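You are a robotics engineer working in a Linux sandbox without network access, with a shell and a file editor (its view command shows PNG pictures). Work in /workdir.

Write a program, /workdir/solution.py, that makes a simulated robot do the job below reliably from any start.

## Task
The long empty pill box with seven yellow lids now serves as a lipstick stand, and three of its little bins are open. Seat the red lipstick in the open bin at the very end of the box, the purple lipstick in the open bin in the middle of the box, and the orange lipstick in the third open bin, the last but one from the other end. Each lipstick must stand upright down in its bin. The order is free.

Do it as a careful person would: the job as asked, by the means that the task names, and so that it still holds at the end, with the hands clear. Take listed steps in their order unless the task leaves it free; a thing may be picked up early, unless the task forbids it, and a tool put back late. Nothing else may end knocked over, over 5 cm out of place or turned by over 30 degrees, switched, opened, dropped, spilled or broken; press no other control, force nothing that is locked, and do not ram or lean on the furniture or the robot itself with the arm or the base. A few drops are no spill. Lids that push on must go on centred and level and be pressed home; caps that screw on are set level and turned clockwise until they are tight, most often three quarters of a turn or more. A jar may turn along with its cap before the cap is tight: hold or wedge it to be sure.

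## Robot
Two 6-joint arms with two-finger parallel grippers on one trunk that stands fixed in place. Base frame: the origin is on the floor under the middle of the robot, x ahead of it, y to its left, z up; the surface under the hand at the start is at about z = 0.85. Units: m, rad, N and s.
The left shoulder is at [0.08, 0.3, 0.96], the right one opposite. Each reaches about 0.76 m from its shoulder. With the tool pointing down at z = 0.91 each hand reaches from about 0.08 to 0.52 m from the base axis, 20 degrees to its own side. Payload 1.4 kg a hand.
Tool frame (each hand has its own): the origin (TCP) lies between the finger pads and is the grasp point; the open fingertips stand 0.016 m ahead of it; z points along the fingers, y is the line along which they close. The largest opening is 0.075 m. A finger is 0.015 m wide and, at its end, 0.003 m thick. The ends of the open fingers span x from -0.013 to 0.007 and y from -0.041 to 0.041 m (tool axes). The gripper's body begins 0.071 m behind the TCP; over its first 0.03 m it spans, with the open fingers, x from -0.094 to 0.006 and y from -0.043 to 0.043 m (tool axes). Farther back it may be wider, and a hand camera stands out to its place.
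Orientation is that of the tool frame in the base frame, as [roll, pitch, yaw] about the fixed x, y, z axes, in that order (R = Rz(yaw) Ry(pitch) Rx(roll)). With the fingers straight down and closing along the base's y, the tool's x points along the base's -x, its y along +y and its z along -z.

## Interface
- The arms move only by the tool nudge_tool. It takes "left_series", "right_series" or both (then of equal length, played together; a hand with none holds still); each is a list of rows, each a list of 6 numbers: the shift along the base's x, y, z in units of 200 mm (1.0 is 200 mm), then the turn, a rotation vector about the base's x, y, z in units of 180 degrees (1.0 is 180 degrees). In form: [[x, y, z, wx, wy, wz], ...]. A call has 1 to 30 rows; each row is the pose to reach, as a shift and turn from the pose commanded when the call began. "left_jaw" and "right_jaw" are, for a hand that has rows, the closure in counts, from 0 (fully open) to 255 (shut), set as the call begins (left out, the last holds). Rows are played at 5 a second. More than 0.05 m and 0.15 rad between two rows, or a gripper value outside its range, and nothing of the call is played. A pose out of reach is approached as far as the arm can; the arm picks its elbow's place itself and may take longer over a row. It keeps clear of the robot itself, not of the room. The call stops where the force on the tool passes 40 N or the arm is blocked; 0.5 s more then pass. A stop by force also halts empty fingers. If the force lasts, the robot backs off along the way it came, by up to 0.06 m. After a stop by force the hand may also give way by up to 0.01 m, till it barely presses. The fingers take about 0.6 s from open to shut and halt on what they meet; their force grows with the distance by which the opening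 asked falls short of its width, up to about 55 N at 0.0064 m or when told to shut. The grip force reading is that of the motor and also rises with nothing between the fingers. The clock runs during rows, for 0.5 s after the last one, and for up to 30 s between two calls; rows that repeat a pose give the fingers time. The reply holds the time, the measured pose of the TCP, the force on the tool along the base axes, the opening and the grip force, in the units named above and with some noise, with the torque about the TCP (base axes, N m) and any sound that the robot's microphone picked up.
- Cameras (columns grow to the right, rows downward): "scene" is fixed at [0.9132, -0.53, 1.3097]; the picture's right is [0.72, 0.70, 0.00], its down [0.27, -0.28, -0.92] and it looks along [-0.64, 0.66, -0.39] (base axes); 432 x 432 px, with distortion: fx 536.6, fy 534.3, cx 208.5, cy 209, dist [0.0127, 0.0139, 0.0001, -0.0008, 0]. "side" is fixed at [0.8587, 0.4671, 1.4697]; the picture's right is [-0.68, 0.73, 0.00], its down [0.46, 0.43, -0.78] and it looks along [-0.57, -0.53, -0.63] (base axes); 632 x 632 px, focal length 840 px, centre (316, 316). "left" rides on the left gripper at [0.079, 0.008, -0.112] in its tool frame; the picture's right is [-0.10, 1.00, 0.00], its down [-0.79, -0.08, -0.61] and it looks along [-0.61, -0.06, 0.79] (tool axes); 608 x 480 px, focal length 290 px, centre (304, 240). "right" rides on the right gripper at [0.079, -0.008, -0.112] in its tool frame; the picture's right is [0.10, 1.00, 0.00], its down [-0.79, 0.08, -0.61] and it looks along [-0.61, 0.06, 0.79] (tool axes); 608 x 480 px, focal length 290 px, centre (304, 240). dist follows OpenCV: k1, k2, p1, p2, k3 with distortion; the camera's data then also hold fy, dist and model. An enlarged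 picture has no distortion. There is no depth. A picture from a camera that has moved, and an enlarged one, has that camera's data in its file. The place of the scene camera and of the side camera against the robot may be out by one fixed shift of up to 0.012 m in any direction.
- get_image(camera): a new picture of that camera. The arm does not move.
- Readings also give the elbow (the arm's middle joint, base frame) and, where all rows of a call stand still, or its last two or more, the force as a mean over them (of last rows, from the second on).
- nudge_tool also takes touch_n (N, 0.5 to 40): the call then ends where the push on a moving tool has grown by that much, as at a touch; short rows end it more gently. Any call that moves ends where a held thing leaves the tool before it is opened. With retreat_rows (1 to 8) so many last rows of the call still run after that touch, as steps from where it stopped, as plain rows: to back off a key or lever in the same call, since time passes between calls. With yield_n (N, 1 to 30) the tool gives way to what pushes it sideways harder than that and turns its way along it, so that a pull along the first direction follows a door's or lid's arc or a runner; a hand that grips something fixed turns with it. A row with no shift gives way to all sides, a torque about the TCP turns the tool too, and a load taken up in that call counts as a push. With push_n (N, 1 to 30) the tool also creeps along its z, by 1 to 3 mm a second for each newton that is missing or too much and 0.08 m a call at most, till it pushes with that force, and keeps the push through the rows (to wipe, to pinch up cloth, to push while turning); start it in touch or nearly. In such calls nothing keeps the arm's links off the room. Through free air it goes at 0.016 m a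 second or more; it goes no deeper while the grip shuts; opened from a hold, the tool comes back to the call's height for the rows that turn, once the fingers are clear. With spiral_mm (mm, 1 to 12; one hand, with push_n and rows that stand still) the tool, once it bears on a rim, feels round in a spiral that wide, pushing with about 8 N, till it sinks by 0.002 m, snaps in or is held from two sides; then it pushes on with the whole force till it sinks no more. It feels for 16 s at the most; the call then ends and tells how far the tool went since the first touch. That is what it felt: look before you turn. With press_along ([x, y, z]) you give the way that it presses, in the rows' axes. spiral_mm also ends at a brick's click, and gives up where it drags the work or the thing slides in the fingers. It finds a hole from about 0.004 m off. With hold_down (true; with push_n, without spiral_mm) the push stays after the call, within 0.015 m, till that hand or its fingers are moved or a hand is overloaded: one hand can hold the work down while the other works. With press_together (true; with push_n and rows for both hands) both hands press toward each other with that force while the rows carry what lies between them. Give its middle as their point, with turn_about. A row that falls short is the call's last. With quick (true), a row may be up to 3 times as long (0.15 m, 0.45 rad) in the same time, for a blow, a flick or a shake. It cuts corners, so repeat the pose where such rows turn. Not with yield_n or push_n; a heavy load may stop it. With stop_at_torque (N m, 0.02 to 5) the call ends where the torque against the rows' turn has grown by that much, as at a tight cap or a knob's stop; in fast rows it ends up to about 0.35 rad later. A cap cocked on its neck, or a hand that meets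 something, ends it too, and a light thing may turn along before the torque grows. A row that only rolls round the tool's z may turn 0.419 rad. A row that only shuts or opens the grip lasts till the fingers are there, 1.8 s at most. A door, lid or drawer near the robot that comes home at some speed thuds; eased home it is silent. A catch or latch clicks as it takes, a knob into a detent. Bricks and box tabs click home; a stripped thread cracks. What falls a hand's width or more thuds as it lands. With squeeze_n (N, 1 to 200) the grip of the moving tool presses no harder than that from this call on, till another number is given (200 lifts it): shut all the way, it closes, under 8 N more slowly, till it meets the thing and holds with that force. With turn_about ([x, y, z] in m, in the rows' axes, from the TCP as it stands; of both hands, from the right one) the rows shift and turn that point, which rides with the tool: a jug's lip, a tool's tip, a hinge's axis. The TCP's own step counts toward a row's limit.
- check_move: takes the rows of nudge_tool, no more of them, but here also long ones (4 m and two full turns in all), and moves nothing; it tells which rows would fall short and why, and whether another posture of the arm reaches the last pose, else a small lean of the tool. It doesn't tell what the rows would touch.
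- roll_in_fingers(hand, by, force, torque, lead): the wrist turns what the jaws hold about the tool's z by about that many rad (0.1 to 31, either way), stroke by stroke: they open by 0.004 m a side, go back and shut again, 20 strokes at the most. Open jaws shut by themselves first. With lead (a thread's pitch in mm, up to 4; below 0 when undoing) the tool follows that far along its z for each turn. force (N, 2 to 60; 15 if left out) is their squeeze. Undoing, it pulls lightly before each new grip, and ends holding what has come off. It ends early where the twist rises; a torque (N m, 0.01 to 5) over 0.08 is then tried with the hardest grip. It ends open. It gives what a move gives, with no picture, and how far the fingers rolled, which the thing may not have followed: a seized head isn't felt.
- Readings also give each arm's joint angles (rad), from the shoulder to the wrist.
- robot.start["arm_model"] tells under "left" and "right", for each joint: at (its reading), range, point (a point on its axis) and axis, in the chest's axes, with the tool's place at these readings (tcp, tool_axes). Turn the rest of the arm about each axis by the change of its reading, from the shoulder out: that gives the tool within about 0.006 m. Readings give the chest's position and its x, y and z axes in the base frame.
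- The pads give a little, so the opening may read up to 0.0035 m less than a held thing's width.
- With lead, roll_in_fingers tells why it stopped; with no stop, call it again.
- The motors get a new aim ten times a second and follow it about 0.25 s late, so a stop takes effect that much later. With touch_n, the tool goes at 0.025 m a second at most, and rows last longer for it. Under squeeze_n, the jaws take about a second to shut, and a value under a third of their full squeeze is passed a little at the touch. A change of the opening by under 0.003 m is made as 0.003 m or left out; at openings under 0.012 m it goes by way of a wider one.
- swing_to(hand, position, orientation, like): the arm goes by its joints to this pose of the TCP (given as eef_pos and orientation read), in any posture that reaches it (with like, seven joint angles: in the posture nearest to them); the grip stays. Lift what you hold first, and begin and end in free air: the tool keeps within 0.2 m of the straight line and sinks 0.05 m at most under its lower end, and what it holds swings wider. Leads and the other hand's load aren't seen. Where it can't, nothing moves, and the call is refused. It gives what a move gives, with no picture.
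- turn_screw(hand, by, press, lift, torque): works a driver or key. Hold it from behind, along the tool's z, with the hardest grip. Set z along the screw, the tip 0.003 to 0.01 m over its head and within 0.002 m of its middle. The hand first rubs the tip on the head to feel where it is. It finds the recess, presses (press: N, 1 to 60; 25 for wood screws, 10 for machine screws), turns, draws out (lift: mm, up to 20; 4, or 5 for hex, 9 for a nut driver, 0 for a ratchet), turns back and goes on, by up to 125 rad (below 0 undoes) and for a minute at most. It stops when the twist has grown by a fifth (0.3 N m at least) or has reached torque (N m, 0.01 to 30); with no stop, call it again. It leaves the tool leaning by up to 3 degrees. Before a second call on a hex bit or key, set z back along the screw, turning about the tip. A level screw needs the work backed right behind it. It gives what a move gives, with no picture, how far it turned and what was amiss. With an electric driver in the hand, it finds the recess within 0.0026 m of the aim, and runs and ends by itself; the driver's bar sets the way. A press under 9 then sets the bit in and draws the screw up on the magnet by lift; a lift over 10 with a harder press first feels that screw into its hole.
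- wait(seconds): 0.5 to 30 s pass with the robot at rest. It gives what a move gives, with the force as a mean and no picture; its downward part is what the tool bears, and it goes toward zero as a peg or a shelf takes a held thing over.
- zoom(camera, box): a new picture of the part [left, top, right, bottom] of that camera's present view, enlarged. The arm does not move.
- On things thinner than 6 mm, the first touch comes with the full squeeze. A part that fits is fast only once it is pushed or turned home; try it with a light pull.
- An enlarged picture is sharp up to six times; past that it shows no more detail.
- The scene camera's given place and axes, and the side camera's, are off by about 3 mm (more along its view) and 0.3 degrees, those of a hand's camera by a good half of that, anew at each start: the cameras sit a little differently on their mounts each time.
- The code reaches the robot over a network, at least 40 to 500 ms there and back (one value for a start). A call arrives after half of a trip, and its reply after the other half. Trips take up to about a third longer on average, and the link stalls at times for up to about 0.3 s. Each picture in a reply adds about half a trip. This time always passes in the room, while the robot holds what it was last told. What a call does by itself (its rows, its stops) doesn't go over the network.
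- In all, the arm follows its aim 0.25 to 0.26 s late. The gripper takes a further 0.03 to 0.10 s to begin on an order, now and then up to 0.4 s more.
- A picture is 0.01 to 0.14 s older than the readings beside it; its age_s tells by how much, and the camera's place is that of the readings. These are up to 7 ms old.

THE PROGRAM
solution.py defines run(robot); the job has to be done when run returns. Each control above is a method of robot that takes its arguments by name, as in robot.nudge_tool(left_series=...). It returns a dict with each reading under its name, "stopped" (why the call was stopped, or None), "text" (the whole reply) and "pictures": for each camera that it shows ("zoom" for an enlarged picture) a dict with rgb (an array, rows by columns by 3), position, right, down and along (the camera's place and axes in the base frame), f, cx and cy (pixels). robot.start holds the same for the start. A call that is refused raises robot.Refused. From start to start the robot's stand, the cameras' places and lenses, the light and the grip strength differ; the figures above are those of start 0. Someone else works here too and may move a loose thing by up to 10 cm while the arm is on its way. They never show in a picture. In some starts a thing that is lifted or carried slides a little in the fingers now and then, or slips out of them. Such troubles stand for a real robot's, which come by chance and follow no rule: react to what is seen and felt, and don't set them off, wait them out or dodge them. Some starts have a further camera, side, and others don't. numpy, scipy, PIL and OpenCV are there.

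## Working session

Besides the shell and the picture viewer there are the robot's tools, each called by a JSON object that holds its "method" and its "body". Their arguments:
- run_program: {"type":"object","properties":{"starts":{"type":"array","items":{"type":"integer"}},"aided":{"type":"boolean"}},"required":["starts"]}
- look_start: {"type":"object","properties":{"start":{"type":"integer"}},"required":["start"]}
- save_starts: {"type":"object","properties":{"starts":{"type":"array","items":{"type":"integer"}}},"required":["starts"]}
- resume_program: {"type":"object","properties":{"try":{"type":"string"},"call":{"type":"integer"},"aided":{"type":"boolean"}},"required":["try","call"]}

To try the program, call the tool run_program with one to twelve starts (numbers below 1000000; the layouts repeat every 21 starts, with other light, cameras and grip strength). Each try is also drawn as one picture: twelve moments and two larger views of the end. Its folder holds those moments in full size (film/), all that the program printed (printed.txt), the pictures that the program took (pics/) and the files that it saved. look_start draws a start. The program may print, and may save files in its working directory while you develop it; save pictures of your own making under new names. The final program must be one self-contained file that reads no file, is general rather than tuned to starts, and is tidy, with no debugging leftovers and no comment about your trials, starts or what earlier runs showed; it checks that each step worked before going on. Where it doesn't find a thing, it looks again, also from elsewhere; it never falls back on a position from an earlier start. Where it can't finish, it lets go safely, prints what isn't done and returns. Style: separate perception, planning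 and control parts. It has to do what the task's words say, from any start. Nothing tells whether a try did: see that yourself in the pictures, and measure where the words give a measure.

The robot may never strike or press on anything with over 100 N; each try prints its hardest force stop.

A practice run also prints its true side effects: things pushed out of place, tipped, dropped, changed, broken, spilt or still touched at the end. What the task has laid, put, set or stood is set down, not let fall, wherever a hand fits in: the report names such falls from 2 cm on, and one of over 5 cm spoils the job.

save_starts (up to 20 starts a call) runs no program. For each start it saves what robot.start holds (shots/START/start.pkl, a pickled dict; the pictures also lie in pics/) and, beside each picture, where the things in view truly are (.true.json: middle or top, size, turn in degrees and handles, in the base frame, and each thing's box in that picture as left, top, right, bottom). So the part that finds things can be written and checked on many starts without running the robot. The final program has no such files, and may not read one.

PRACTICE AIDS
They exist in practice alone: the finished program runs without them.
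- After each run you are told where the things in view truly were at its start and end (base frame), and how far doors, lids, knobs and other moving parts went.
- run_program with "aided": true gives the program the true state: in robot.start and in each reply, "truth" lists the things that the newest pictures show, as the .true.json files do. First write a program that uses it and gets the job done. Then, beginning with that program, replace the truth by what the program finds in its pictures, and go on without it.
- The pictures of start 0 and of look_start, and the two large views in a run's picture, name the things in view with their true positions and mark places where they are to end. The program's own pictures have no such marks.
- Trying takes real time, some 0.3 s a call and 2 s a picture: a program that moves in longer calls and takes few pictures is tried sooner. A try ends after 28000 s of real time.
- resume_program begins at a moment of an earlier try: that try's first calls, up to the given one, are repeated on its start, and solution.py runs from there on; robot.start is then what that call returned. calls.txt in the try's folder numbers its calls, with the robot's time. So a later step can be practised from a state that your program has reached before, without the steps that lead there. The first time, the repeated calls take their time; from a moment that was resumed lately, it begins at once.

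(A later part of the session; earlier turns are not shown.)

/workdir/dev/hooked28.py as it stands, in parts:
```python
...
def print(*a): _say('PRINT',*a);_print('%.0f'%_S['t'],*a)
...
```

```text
start 121: the program ran to its end; ended at 195 s after 84 calls; force stops 0; side effects: none; picture: runs/034_start121/film.png
truly, at the start (base frame, m): red lipstick middle [0.48, 0.12, 0.882], turned -90.0 degrees; monday cell of the morning pill box top [0.58, 0.095, 0.853], turned -90.0 degrees; purple lipstick middle [0.48, 0.0, 0.882], turned -90.0 degrees; thursday cell of the morning pill box top [0.58, 0.0, 0.853], turned -90.0 degrees; orange lipstick middle [0.48, -0.12, 0.882], turned -90.0 degrees; saturday cell of the morning pill box top [0.58, -0.063, 0.853], turned -90.0 degrees; lipstick cap middle [0.48, 0.12, 0.899], turned -90.0 degrees; lipstick cap middle [0.48, -0.12, 0.899], turned -90.0 degrees; oils drawer middle [0.571, 0.314, 0.716], slid to 0.0 (shut 0.0, open 0.312); cuticle pusher middle [0.655, 0.298, 0.854], turned -86.0 degrees; sunday lid of the morning pill box middle [0.577, -0.095, 0.872], turned to -0.0 degrees (shut 0.0, open 115.0); battery drawer middle [0.571, -0.164, 0.716], slid to 0.0 (shut 0.0, open 0.312); rechargeable battery middle [0.672, -0.259, 0.857], turned 80.0 degrees; rechargeable battery middle [0.688, -0.291, 0.857], turned -70.0 degrees; rechargeable battery middle [0.672, -0.199, 0.857], turned -82.0 degrees; monday lid of the morning pill box middle [0.611, 0.095, 0.892], turned to 115.0 degrees (shut 0.0, open 115.0)
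truly, at the end (base frame, m): red lipstick middle [0.579, 0.096, 0.885], turned -75.0 degrees; monday cell of the morning pill box top [0.58, 0.095, 0.853], turned -90.0 degrees; purple lipstick middle [0.582, -0.001, 0.885], turned -114.0 degrees; thursday cell of the morning pill box top [0.58, 0.0, 0.853], turned -90.0 degrees; orange lipstick middle [0.581, -0.063, 0.885], turned -103.0 degrees; saturday cell of the morning pill box top [0.58, -0.063, 0.853], turned -90.0 degrees; lipstick cap middle [0.579, 0.096, 0.902], turned -75.0 degrees; cuticle pusher middle [0.655, 0.298, 0.854], turned -86.0 degrees; monday lid of the morning pill box middle [0.611, 0.095, 0.892], turned to 115.0 degrees (shut 0.0, open 115.0); sunday lid of the morning pill box middle [0.576, -0.095, 0.872], turned to -0.0 degrees (shut 0.0, open 115.0); lipstick cap middle [0.581, -0.063, 0.902], turned -103.0 degrees; tuesday lid of the morning pill box middle [0.576, 0.064, 0.872], turned to -0.0 degrees (shut 0.0, open 115.0); rechargeable battery middle [0.672, -0.259, 0.857], turned 80.0 degrees; rechargeable battery middle [0.688, -0.291, 0.857], turned -70.0 degrees; rechargeable battery middle [0.672, -0.199, 0.857], turned -82.0 degrees; rechargeable battery middle [0.688, -0.229, 0.857], turned -102.0 degrees
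truly, parts that move: oils drawer slides from 0 (shut) to 312 (open) mm: 0 at the start, 0 to 0 on the way, 0 at the end; sunday lid of the morning pill box turns from 0 (shut) to 115 (open) degrees: -0 at the start, -0 to -0 on the way, -0 at the end; battery drawer slides from 0 (shut) to 312 (open) mm: 0 at the start, 0 to 0 on the way, 0 at the end; monday lid of the morning pill box turns from 0 (shut) to 115 (open) degrees: 115 at the start, 115 to 115 on the way, 115 at the end; tuesday lid of the morning pill box turns from 0 (shut) to 115 (open) degrees: -0 at the start, -0 to -0 on the way, -0 at the end; wednesday lid of the morning pill box turns from 0 (shut) to 115 (open) degrees: -0 at the start, -0 to -0 on the way, -0 at the end; thursday lid of the morning pill box turns from 0 (shut) to 115 (open) degrees: 115 at the start, 115 to 115 on the way, 115 at the end; friday lid of the morning pill box turns from 0 (shut) to 115 (open) degrees: -0 at the start, -0 to -0 on the way, -0 at the end
All three lipsticks stand in their bins.

start 122: the program ran to its end; ended at 164 s after 86 calls; force stops 0; side effects: none; picture: runs/034_start122/film.png
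truly, at the start (base frame, m): red lipstick middle [0.53, 0.12, 0.882], turned -90.0 degrees; monday cell of the morning pill box top [0.63, 0.095, 0.853], turned -90.0 degrees; purple lipstick middle [0.53, 0.0, 0.882], turned -90.0 degrees; thursday cell of the morning pill box top [0.63, 0.0, 0.853], turned -90.0 degrees; orange lipstick middle [0.53, -0.12, 0.882], turned -90.0 degrees; saturday cell of the morning pill box top [0.63, -0.063, 0.853], turned -90.0 degrees; lipstick cap middle [0.53, -0.12, 0.899], turned -90.0 degrees; lipstick cap middle [0.53, 0.12, 0.899], turned -90.0 degrees; oils drawer middle [0.621, 0.314, 0.716], slid to 0.0 (shut 0.0, open 0.312); sunday lid of the morning pill box middle [0.627, -0.095, 0.872], turned to -0.0 degrees (shut 0.0, open 115.0); cuticle pusher middle [0.705, 0.298, 0.854], turned -86.0 degrees; battery drawer middle [0.621, -0.164, 0.716], slid to 0.0 (shut 0.0, open 0.312); lipstick cap middle [0.53, 0.0, 0.899], turned -90.0 degrees; rechargeable battery middle [0.722, -0.259, 0.857], turned 80.0 degrees; monday lid of the evening pill box middle [0.516, -0.605, 0.872], turned to -0.0 degrees (shut 0.0, open 115.0); tuesday lid of the morning pill box middle [0.627, 0.064, 0.872], turned to -0.0 degrees (shut 0.0, open 115.0)
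truly, at the end (base frame, m): red lipstick middle [0.627, 0.095, 0.885], turned -81.0 degrees; monday cell of the morning pill box top [0.63, 0.095, 0.853], turned -90.0 degrees; purple lipstick middle [0.632, 0.001, 0.885], turned -79.0 degrees; thursday cell of the morning pill box top [0.63, 0.0, 0.853], turned -90.0 degrees; orange lipstick middle [0.627, -0.065, 0.885], turned -101.0 degrees; saturday cell of the morning pill box top [0.63, -0.063, 0.853], turned -90.0 degrees; lipstick cap middle [0.627, 0.095, 0.902], turned -81.0 degrees; sunday lid of the morning pill box middle [0.627, -0.095, 0.872], turned to -0.0 degrees (shut 0.0, open 115.0); lipstick cap middle [0.627, -0.065, 0.902], turned -101.0 degrees; cuticle pusher middle [0.705, 0.298, 0.854], turned -86.0 degrees; monday lid of the morning pill box middle [0.661, 0.095, 0.892], turned to 115.0 degrees (shut 0.0, open 115.0); tuesday lid of the morning pill box middle [0.627, 0.064, 0.872], turned to -0.0 degrees (shut 0.0, open 115.0); rechargeable battery middle [0.722, -0.259, 0.857], turned 80.0 degrees; saturday lid of the morning pill box middle [0.661, -0.063, 0.892], turned to 115.0 degrees (shut 0.0, open 115.0); rechargeable battery middle [0.722, -0.199, 0.857], turned -82.0 degrees; rechargeable battery middle [0.738, -0.291, 0.857], turned -70.0 degrees
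truly, parts that move: oils drawer slides from 0 (shut) to 312 (open) mm: 0 at the start, 0 to 0 on the way, 0 at the end; sunday lid of the morning pill box turns from 0 (shut) to 115 (open) degrees: -0 at the start, -0 to -0 on the way, -0 at the end; battery drawer slides from 0 (shut) to 312 (open) mm: 0 at the start, 0 to 0 on the way, 0 at the end; monday lid of the evening pill box turns from 0 (shut) to 115 (open) degrees: -0 at the start, -0 to -0 on the way, -0 at the end; tuesday lid of the morning pill box turns from 0 (shut) to 115 (open) degrees: -0 at the start, -0 to -0 on the way, -0 at the end; monday lid of the morning pill box turns from 0 (shut) to 115 (open) degrees: 115 at the start, 115 to 115 on the way, 115 at the end; saturday lid of the morning pill box turns from 0 (shut) to 115 (open) degrees: 115 at the start, 115 to 115 on the way, 115 at the end; wednesday lid of the morning pill box turns from 0 (shut) to 115 (open) degrees: -0 at the start, -0 to -0 on the way, -0 at the end
All three lipsticks stand in their bins.

start 123: the program ran to its end; ended at 153 s after 80 calls; force stops 0; side effects: none; picture: runs/034_start123/film.png
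truly, at the start (base frame, m): red lipstick middle [0.48, 0.12, 0.882], turned -90.0 degrees; monday cell of the morning pill box top [0.58, 0.095, 0.853], turned -90.0 degrees; purple lipstick middle [0.48, 0.0, 0.882], turned -90.0 degrees; thursday cell of the morning pill box top [0.58, 0.0, 0.853], turned -90.0 degrees; orange lipstick middle [0.48, -0.12, 0.882], turned -90.0 degrees; saturday cell of the morning pill box top [0.58, -0.063, 0.853], turned -90.0 degrees; lipstick cap middle [0.48, 0.12, 0.899], turned -90.0 degrees; lipstick cap middle [0.48, -0.12, 0.899], turned -90.0 degrees; cuticle pusher middle [0.655, 0.298, 0.854], turned -86.0 degrees; sunday lid of the morning pill box middle [0.577, -0.095, 0.872], turned to -0.0 degrees (shut 0.0, open 115.0); battery drawer middle [0.571, -0.164, 0.716], slid to 0.0 (shut 0.0, open 0.312); rechargeable battery middle [0.672, -0.199, 0.857], turned -82.0 degrees; monday lid of the morning pill box middle [0.611, 0.095, 0.892], turned to 115.0 degrees (shut 0.0, open 115.0); tuesday lid of the morning pill box middle [0.577, 0.064, 0.872], turned to -0.0 degrees (shut 0.0, open 115.0); monday lid of the evening pill box middle [0.466, -0.605, 0.872], turned to -0.0 degrees (shut 0.0, open 115.0); lipstick cap middle [0.48, 0.0, 0.899], turned -90.0 degrees
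truly, at the end (base frame, m): red lipstick middle [0.58, 0.094, 0.885], turned -71.0 degrees; monday cell of the morning pill box top [0.581, 0.094, 0.853], turned -90.0 degrees; purple lipstick middle [0.584, 0.0, 0.885], turned -100.0 degrees; thursday cell of the morning pill box top [0.581, -0.001, 0.853], turned -90.0 degrees; orange lipstick middle [0.582, -0.063, 0.885], turned -106.0 degrees; saturday cell of the morning pill box top [0.581, -0.064, 0.853], turned -90.0 degrees; lipstick cap middle [0.58, 0.094, 0.902], turned -71.0 degrees; sunday lid of the morning pill box middle [0.578, -0.096, 0.872], turned to -0.0 degrees (shut 0.0, open 115.0); cuticle pusher middle [0.655, 0.298, 0.854], turned -86.0 degrees; lipstick cap middle [0.582, -0.063, 0.902], turned -106.0 degrees; monday lid of the morning pill box middle [0.612, 0.094, 0.892], turned to 115.0 degrees (shut 0.0, open 115.0); rechargeable battery middle [0.672, -0.259, 0.857], turned 80.0 degrees; tuesday lid of the morning pill box middle [0.578, 0.062, 0.872], turned to -0.0 degrees (shut 0.0, open 115.0); rechargeable battery middle [0.672, -0.199, 0.857], turned -82.0 degrees; saturday lid of the morning pill box middle [0.612, -0.064, 0.892], turned to 115.0 degrees (shut 0.0, open 115.0); rechargeable battery middle [0.688, -0.291, 0.857], turned -70.0 degrees
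truly, parts that move: sunday lid of the morning pill box turns from 0 (shut) to 115 (open) degrees: -0 at the start, -0 to -0 on the way, -0 at the end; battery drawer slides from 0 (shut) to 312 (open) mm: 0 at the start, 0 to 0 on the way, 0 at the end; monday lid of the morning pill box turns from 0 (shut) to 115 (open) degrees: 115 at the start, 115 to 115 on the way, 115 at the end; tuesday lid of the morning pill box turns from 0 (shut) to 115 (open) degrees: -0 at the start, -0 to -0 on the way, -0 at the end; monday lid of the evening pill box turns from 0 (shut) to 115 (open) degrees: -0 at the start, -0 to -0 on the way, -0 at the end; saturday lid of the morning pill box turns from 0 (shut) to 115 (open) degrees: 115 at the start, 115 to 115 on the way, 115 at the end; wednesday lid of the morning pill box turns from 0 (shut) to 115 (open) degrees: -0 at the start, -0 to -0 on the way, -0 at the end; thursday lid of the morning pill box turns from 0 (shut) to 115 (open) degrees: 115 at the start, 115 to 115 on the way, 115 at the end
All three lipsticks stand in their bins.
```

```bash
cd /workdir && cmp solution.py dev/sol.py && echo same && wc -l solution.py && python3 -c "import ast;ast.parse(open('solution.py').read());print('ok')" && grep -n "open(\|truth\|pickle\|imwrite\|\.save\|start 0\|trial" solution.py | head -20; ls runs | tail -15; ls runs/034_start117 runs/034_start120
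```

```text
same
1427 solution.py
ok
031_start82
032_start82
033_start82
034_start112
034_start113
034_start114
034_start115
034_start116
034_start117
034_start118
034_start119
034_start120
034_start121
034_start122
034_start123
runs/034_start117:
calls.txt
film
film.png
pics
printed.txt
solution.py

runs/034_start120:
calls.txt
film
film.png
pics
printed.txt
solution.py
```

```bash
cd /workdir && cat runs/034_start117/printed.txt; echo ------; cat runs/034_start120/printed.txt
```

```text
Looking afresh: stopped in row 9 (left hand): the held thing left the tool; the commanded pose is now the measured one.
Looking afresh: stopped in row 9 (right hand): the held thing left the tool; the commanded pose is now the measured one.
Looking afresh: stopped in row 9 (right hand): the held thing left the tool; the commanded pose is now the measured one.
All three lipsticks stand in their bins.
------
Looking afresh: the orange lipstick has moved.
All three lipsticks stand in their bins.
```

View /workdir/runs/034_start117/film.png

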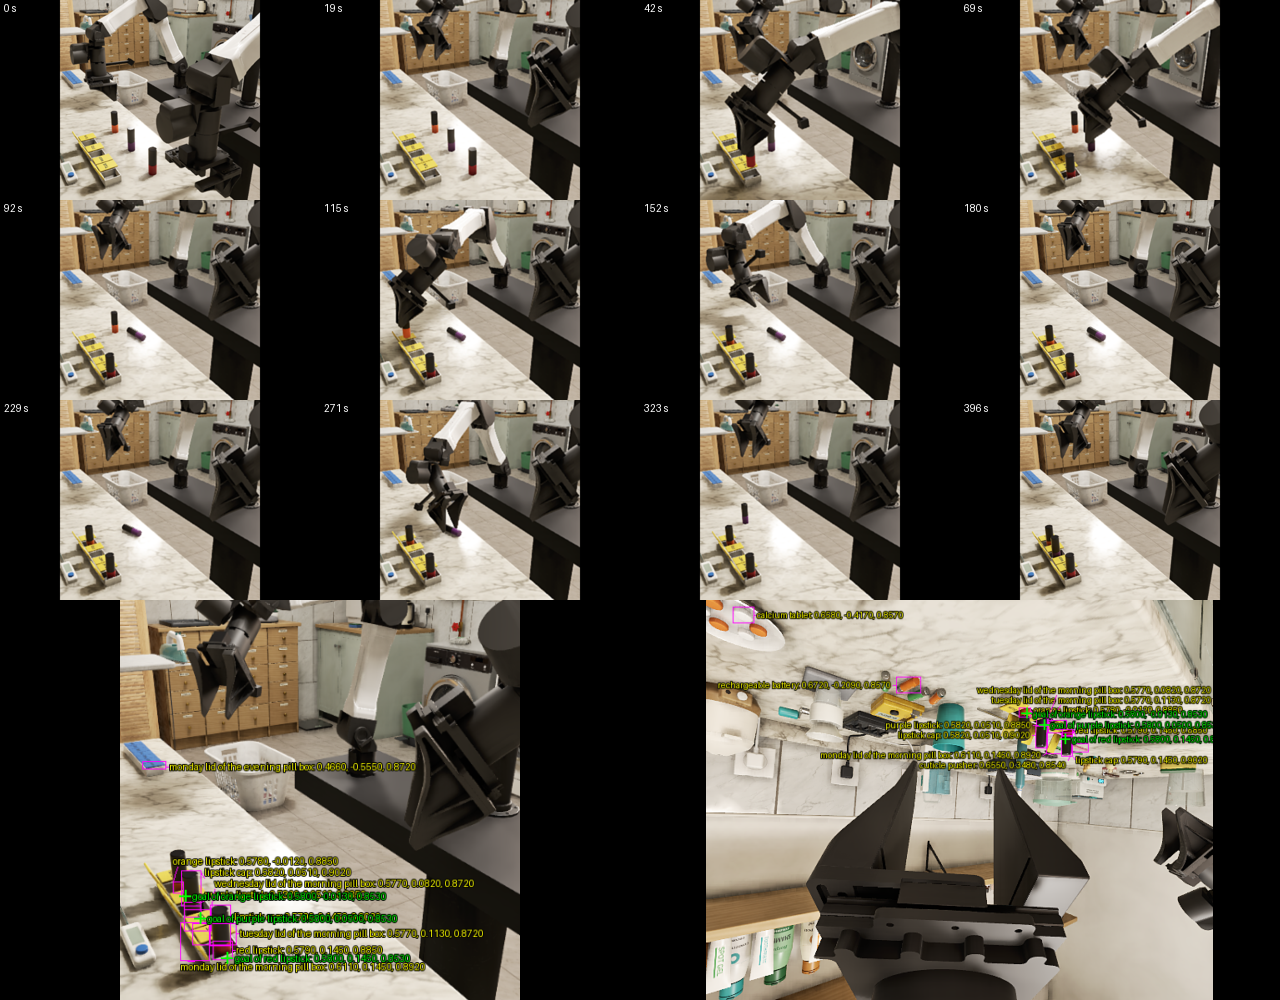

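View /workdir/runs/034_start120/film.png

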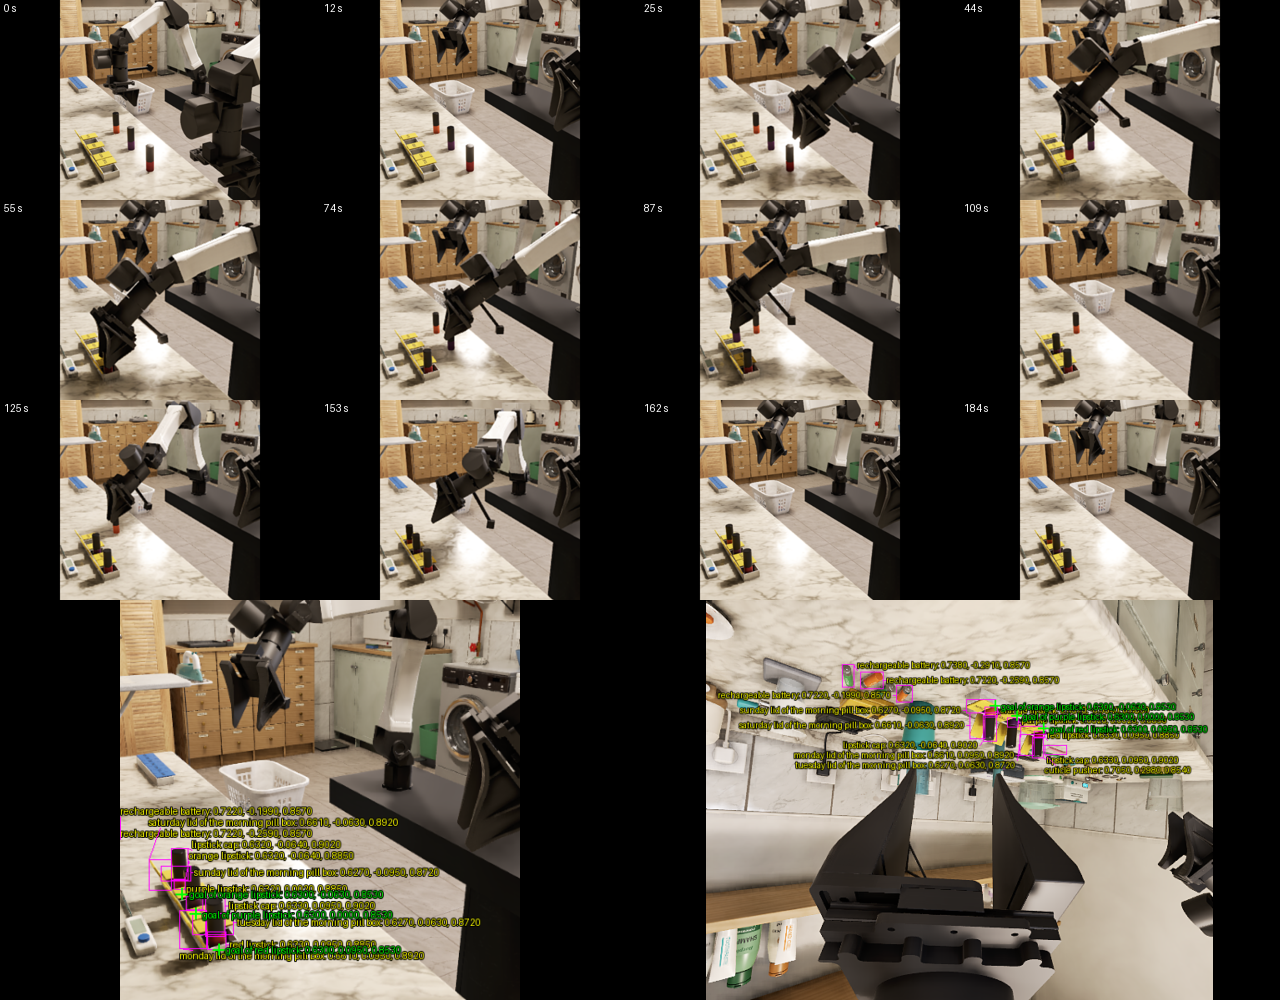

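```bash
cd /workdir && cmp solution.py runs/034_start117/solution.py && echo "identical to the tried file"; grep -n "#" solution.py | head -80
```

```text
identical to the tried file
16:WORK_MIDDLE = np.array([0.55, 0.0, TABLE_Z])  # of the counter that both hands reach
18:# The lipstick, measured from its foot: a coloured base under a black cap.
21:# The box in its own frame: x across it toward the hinges, y along it, z up from the counter.
27:# Each lipstick's bin, counted from the middle toward the end whose last bin is open.
91:# ----------------------------------------------------------------------------------------------
92:# Perception
93:# ----------------------------------------------------------------------------------------------
117:    glare = ramp(value, 0.6, 0.85)  # where red clips, orange looks yellower
132:        "other cap": np.zeros(value.shape, bool),  # filled in by the scene, which knows where they are
704:# ----------------------------------------------------------------------------------------------
705:# Planning
706:# ----------------------------------------------------------------------------------------------
708:GRIP_HEIGHT = 0.052  # on the cap, so that the fingers stay well above the lids
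709:FULL, WIDE, NARROW = 0.075, 0.050, 0.034  # openings of the fingers
710:HOVER = 0.044  # of a carried lipstick over where it rests
711:SLIGHT_LEAN = np.radians(11)  # from this a lipstick rights itself when it is let go
712:STANDOFF = 0.10  # the hand comes in and backs out this far along its fingers
713:MARGINS = (0.002, -0.001, -0.004)  # from the hand to other things; for want of room it brushes them
714:JOINT_RESERVE = np.array([0.06, 0.06, 0.4, 0.06, 0.06, 0.06])  # rad kept from each joint's stops
768:    # Sections of a finger: z, least x, greatest x and thickness.
811:    # What lies behind the box and the lipsticks is not surveyed, so the hand keeps out of there.
968:# ----------------------------------------------------------------------------------------------
969:# Control
970:# ----------------------------------------------------------------------------------------------
972:SQUEEZE = 15  # N
973:FAST, SLOW = 0.025, 0.007  # m a row
974:# By how much (rad) each joint trails its command when it turns down, and when it turns up.
1121:# ----------------------------------------------------------------------------------------------
1122:# The job
1123:# ----------------------------------------------------------------------------------------------
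1125:FIXED_PLAY, FINE_PLAY, ROUGH_PLAY = 0.3, 0.8, 4.0  # doubt in a camera's tilt (degrees)
1126:LOOKOUTS = ((-0.03, 0.0), (-0.03, 0.2), (-0.13, 0.1))  # places to look at: before and beside the box
1127:MOST_TRIES = 16  # at each lipstick
1128:IMPASSE_COST = 3  # tries forfeited when there is nothing to try
1148:    # Looking
1236:    # Moving
1270:                # Fingertips that have met the counter are as far round a lying lipstick as they get.
1296:            # There may be little room round a fallen lipstick, so plan again from close by.
1384:    # The whole
```

```bash
cd /workdir && python3 - <<'E'
import ast,re
src=open('solution.py').read()
t=ast.parse(src)
print([n.names[0].name if isinstance(n,ast.Import) else n.module for n in t.body if isinstance(n,(ast.Import,ast.ImportFrom))])
for i,l in enumerate(src.splitlines(),1):
    if re.search(r'print\(|debug|TODO|earlier|practice|aided|\bstarts?\b|\bruns?\b',l): print(i,l)
E
sed -n 1380,1427p solution.py
```

```text
['dataclasses', 'itertools', 'cv2', 'numpy', 'scipy.spatial.transform']
999         chest = Pose(np.transpose(robot.start["chest axes"]), np.array(robot.start["chest position"]))
1000         self.kinematics = Kinematics(robot.start["arm_model"][side], chest)
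1002         self.take_readings(robot.start)
1141         self.fixed_cameras = [name for name in ("scene", "side") if name in robot.start["pictures"]]
1280         """Plan how to take a lipstick, and bring the open hand to where it starts to close in."""
1413                 print(f"Looking afresh: {mishap}.")
1420             print(f"The hands are not parked: {mishap}.")
1423 def run(robot):
1427     print(f"Not seated: {', '.join(undone)}." if undone else "All three lipsticks stand in their bins.")
                pick.hand.follow([backed(pick.hand.pose, STANDOFF)], SLOW)
            self.last_pick = None
        self.park()

    # The whole

    def move(self, colour):
        """Bring a lipstick to its bin, or a step nearer to it."""
        self.last_pick = None
        try:
            hand, grip = self.pick_up(colour)
        except Mishap:
            if self.last_pick is not None:
                self.scene.failures.append(self.last_pick.resting @ self.last_pick.grip)
            raise
        self.put_down(hand, colour, grip)

    def work(self):
        """Take turns at the lipsticks until all are seen seated; after a mishap, look afresh."""
        tries, surveyed = dict.fromkeys(BIN_OF, 0), False
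        while tries[colour := min(self.undone() or BIN_OF, key=tries.get)] < MOST_TRIES:
            tries[colour] += 1
            try:
                if not surveyed:
                    self.clear_hands()
                    self.survey(self.undone())
                    surveyed = True
                if colour in self.undone():
                    self.move(colour)
                if not self.undone():
                    self.inspect()
                    break
            except Mishap as mishap:
                print(f"Looking afresh: {mishap}.")
                if isinstance(mishap, Impasse):
                    tries[colour] += IMPASSE_COST
                surveyed = False
        try:
            self.clear_hands()
        except Mishap as mishap:
            print(f"The hands are not parked: {mishap}.")


def run(robot):
    job = Job(robot)
    job.work()
    undone = job.undone()
    print(f"Not seated: {', '.join(undone)}." if undone else "All three lipsticks stand in their bins.")
```

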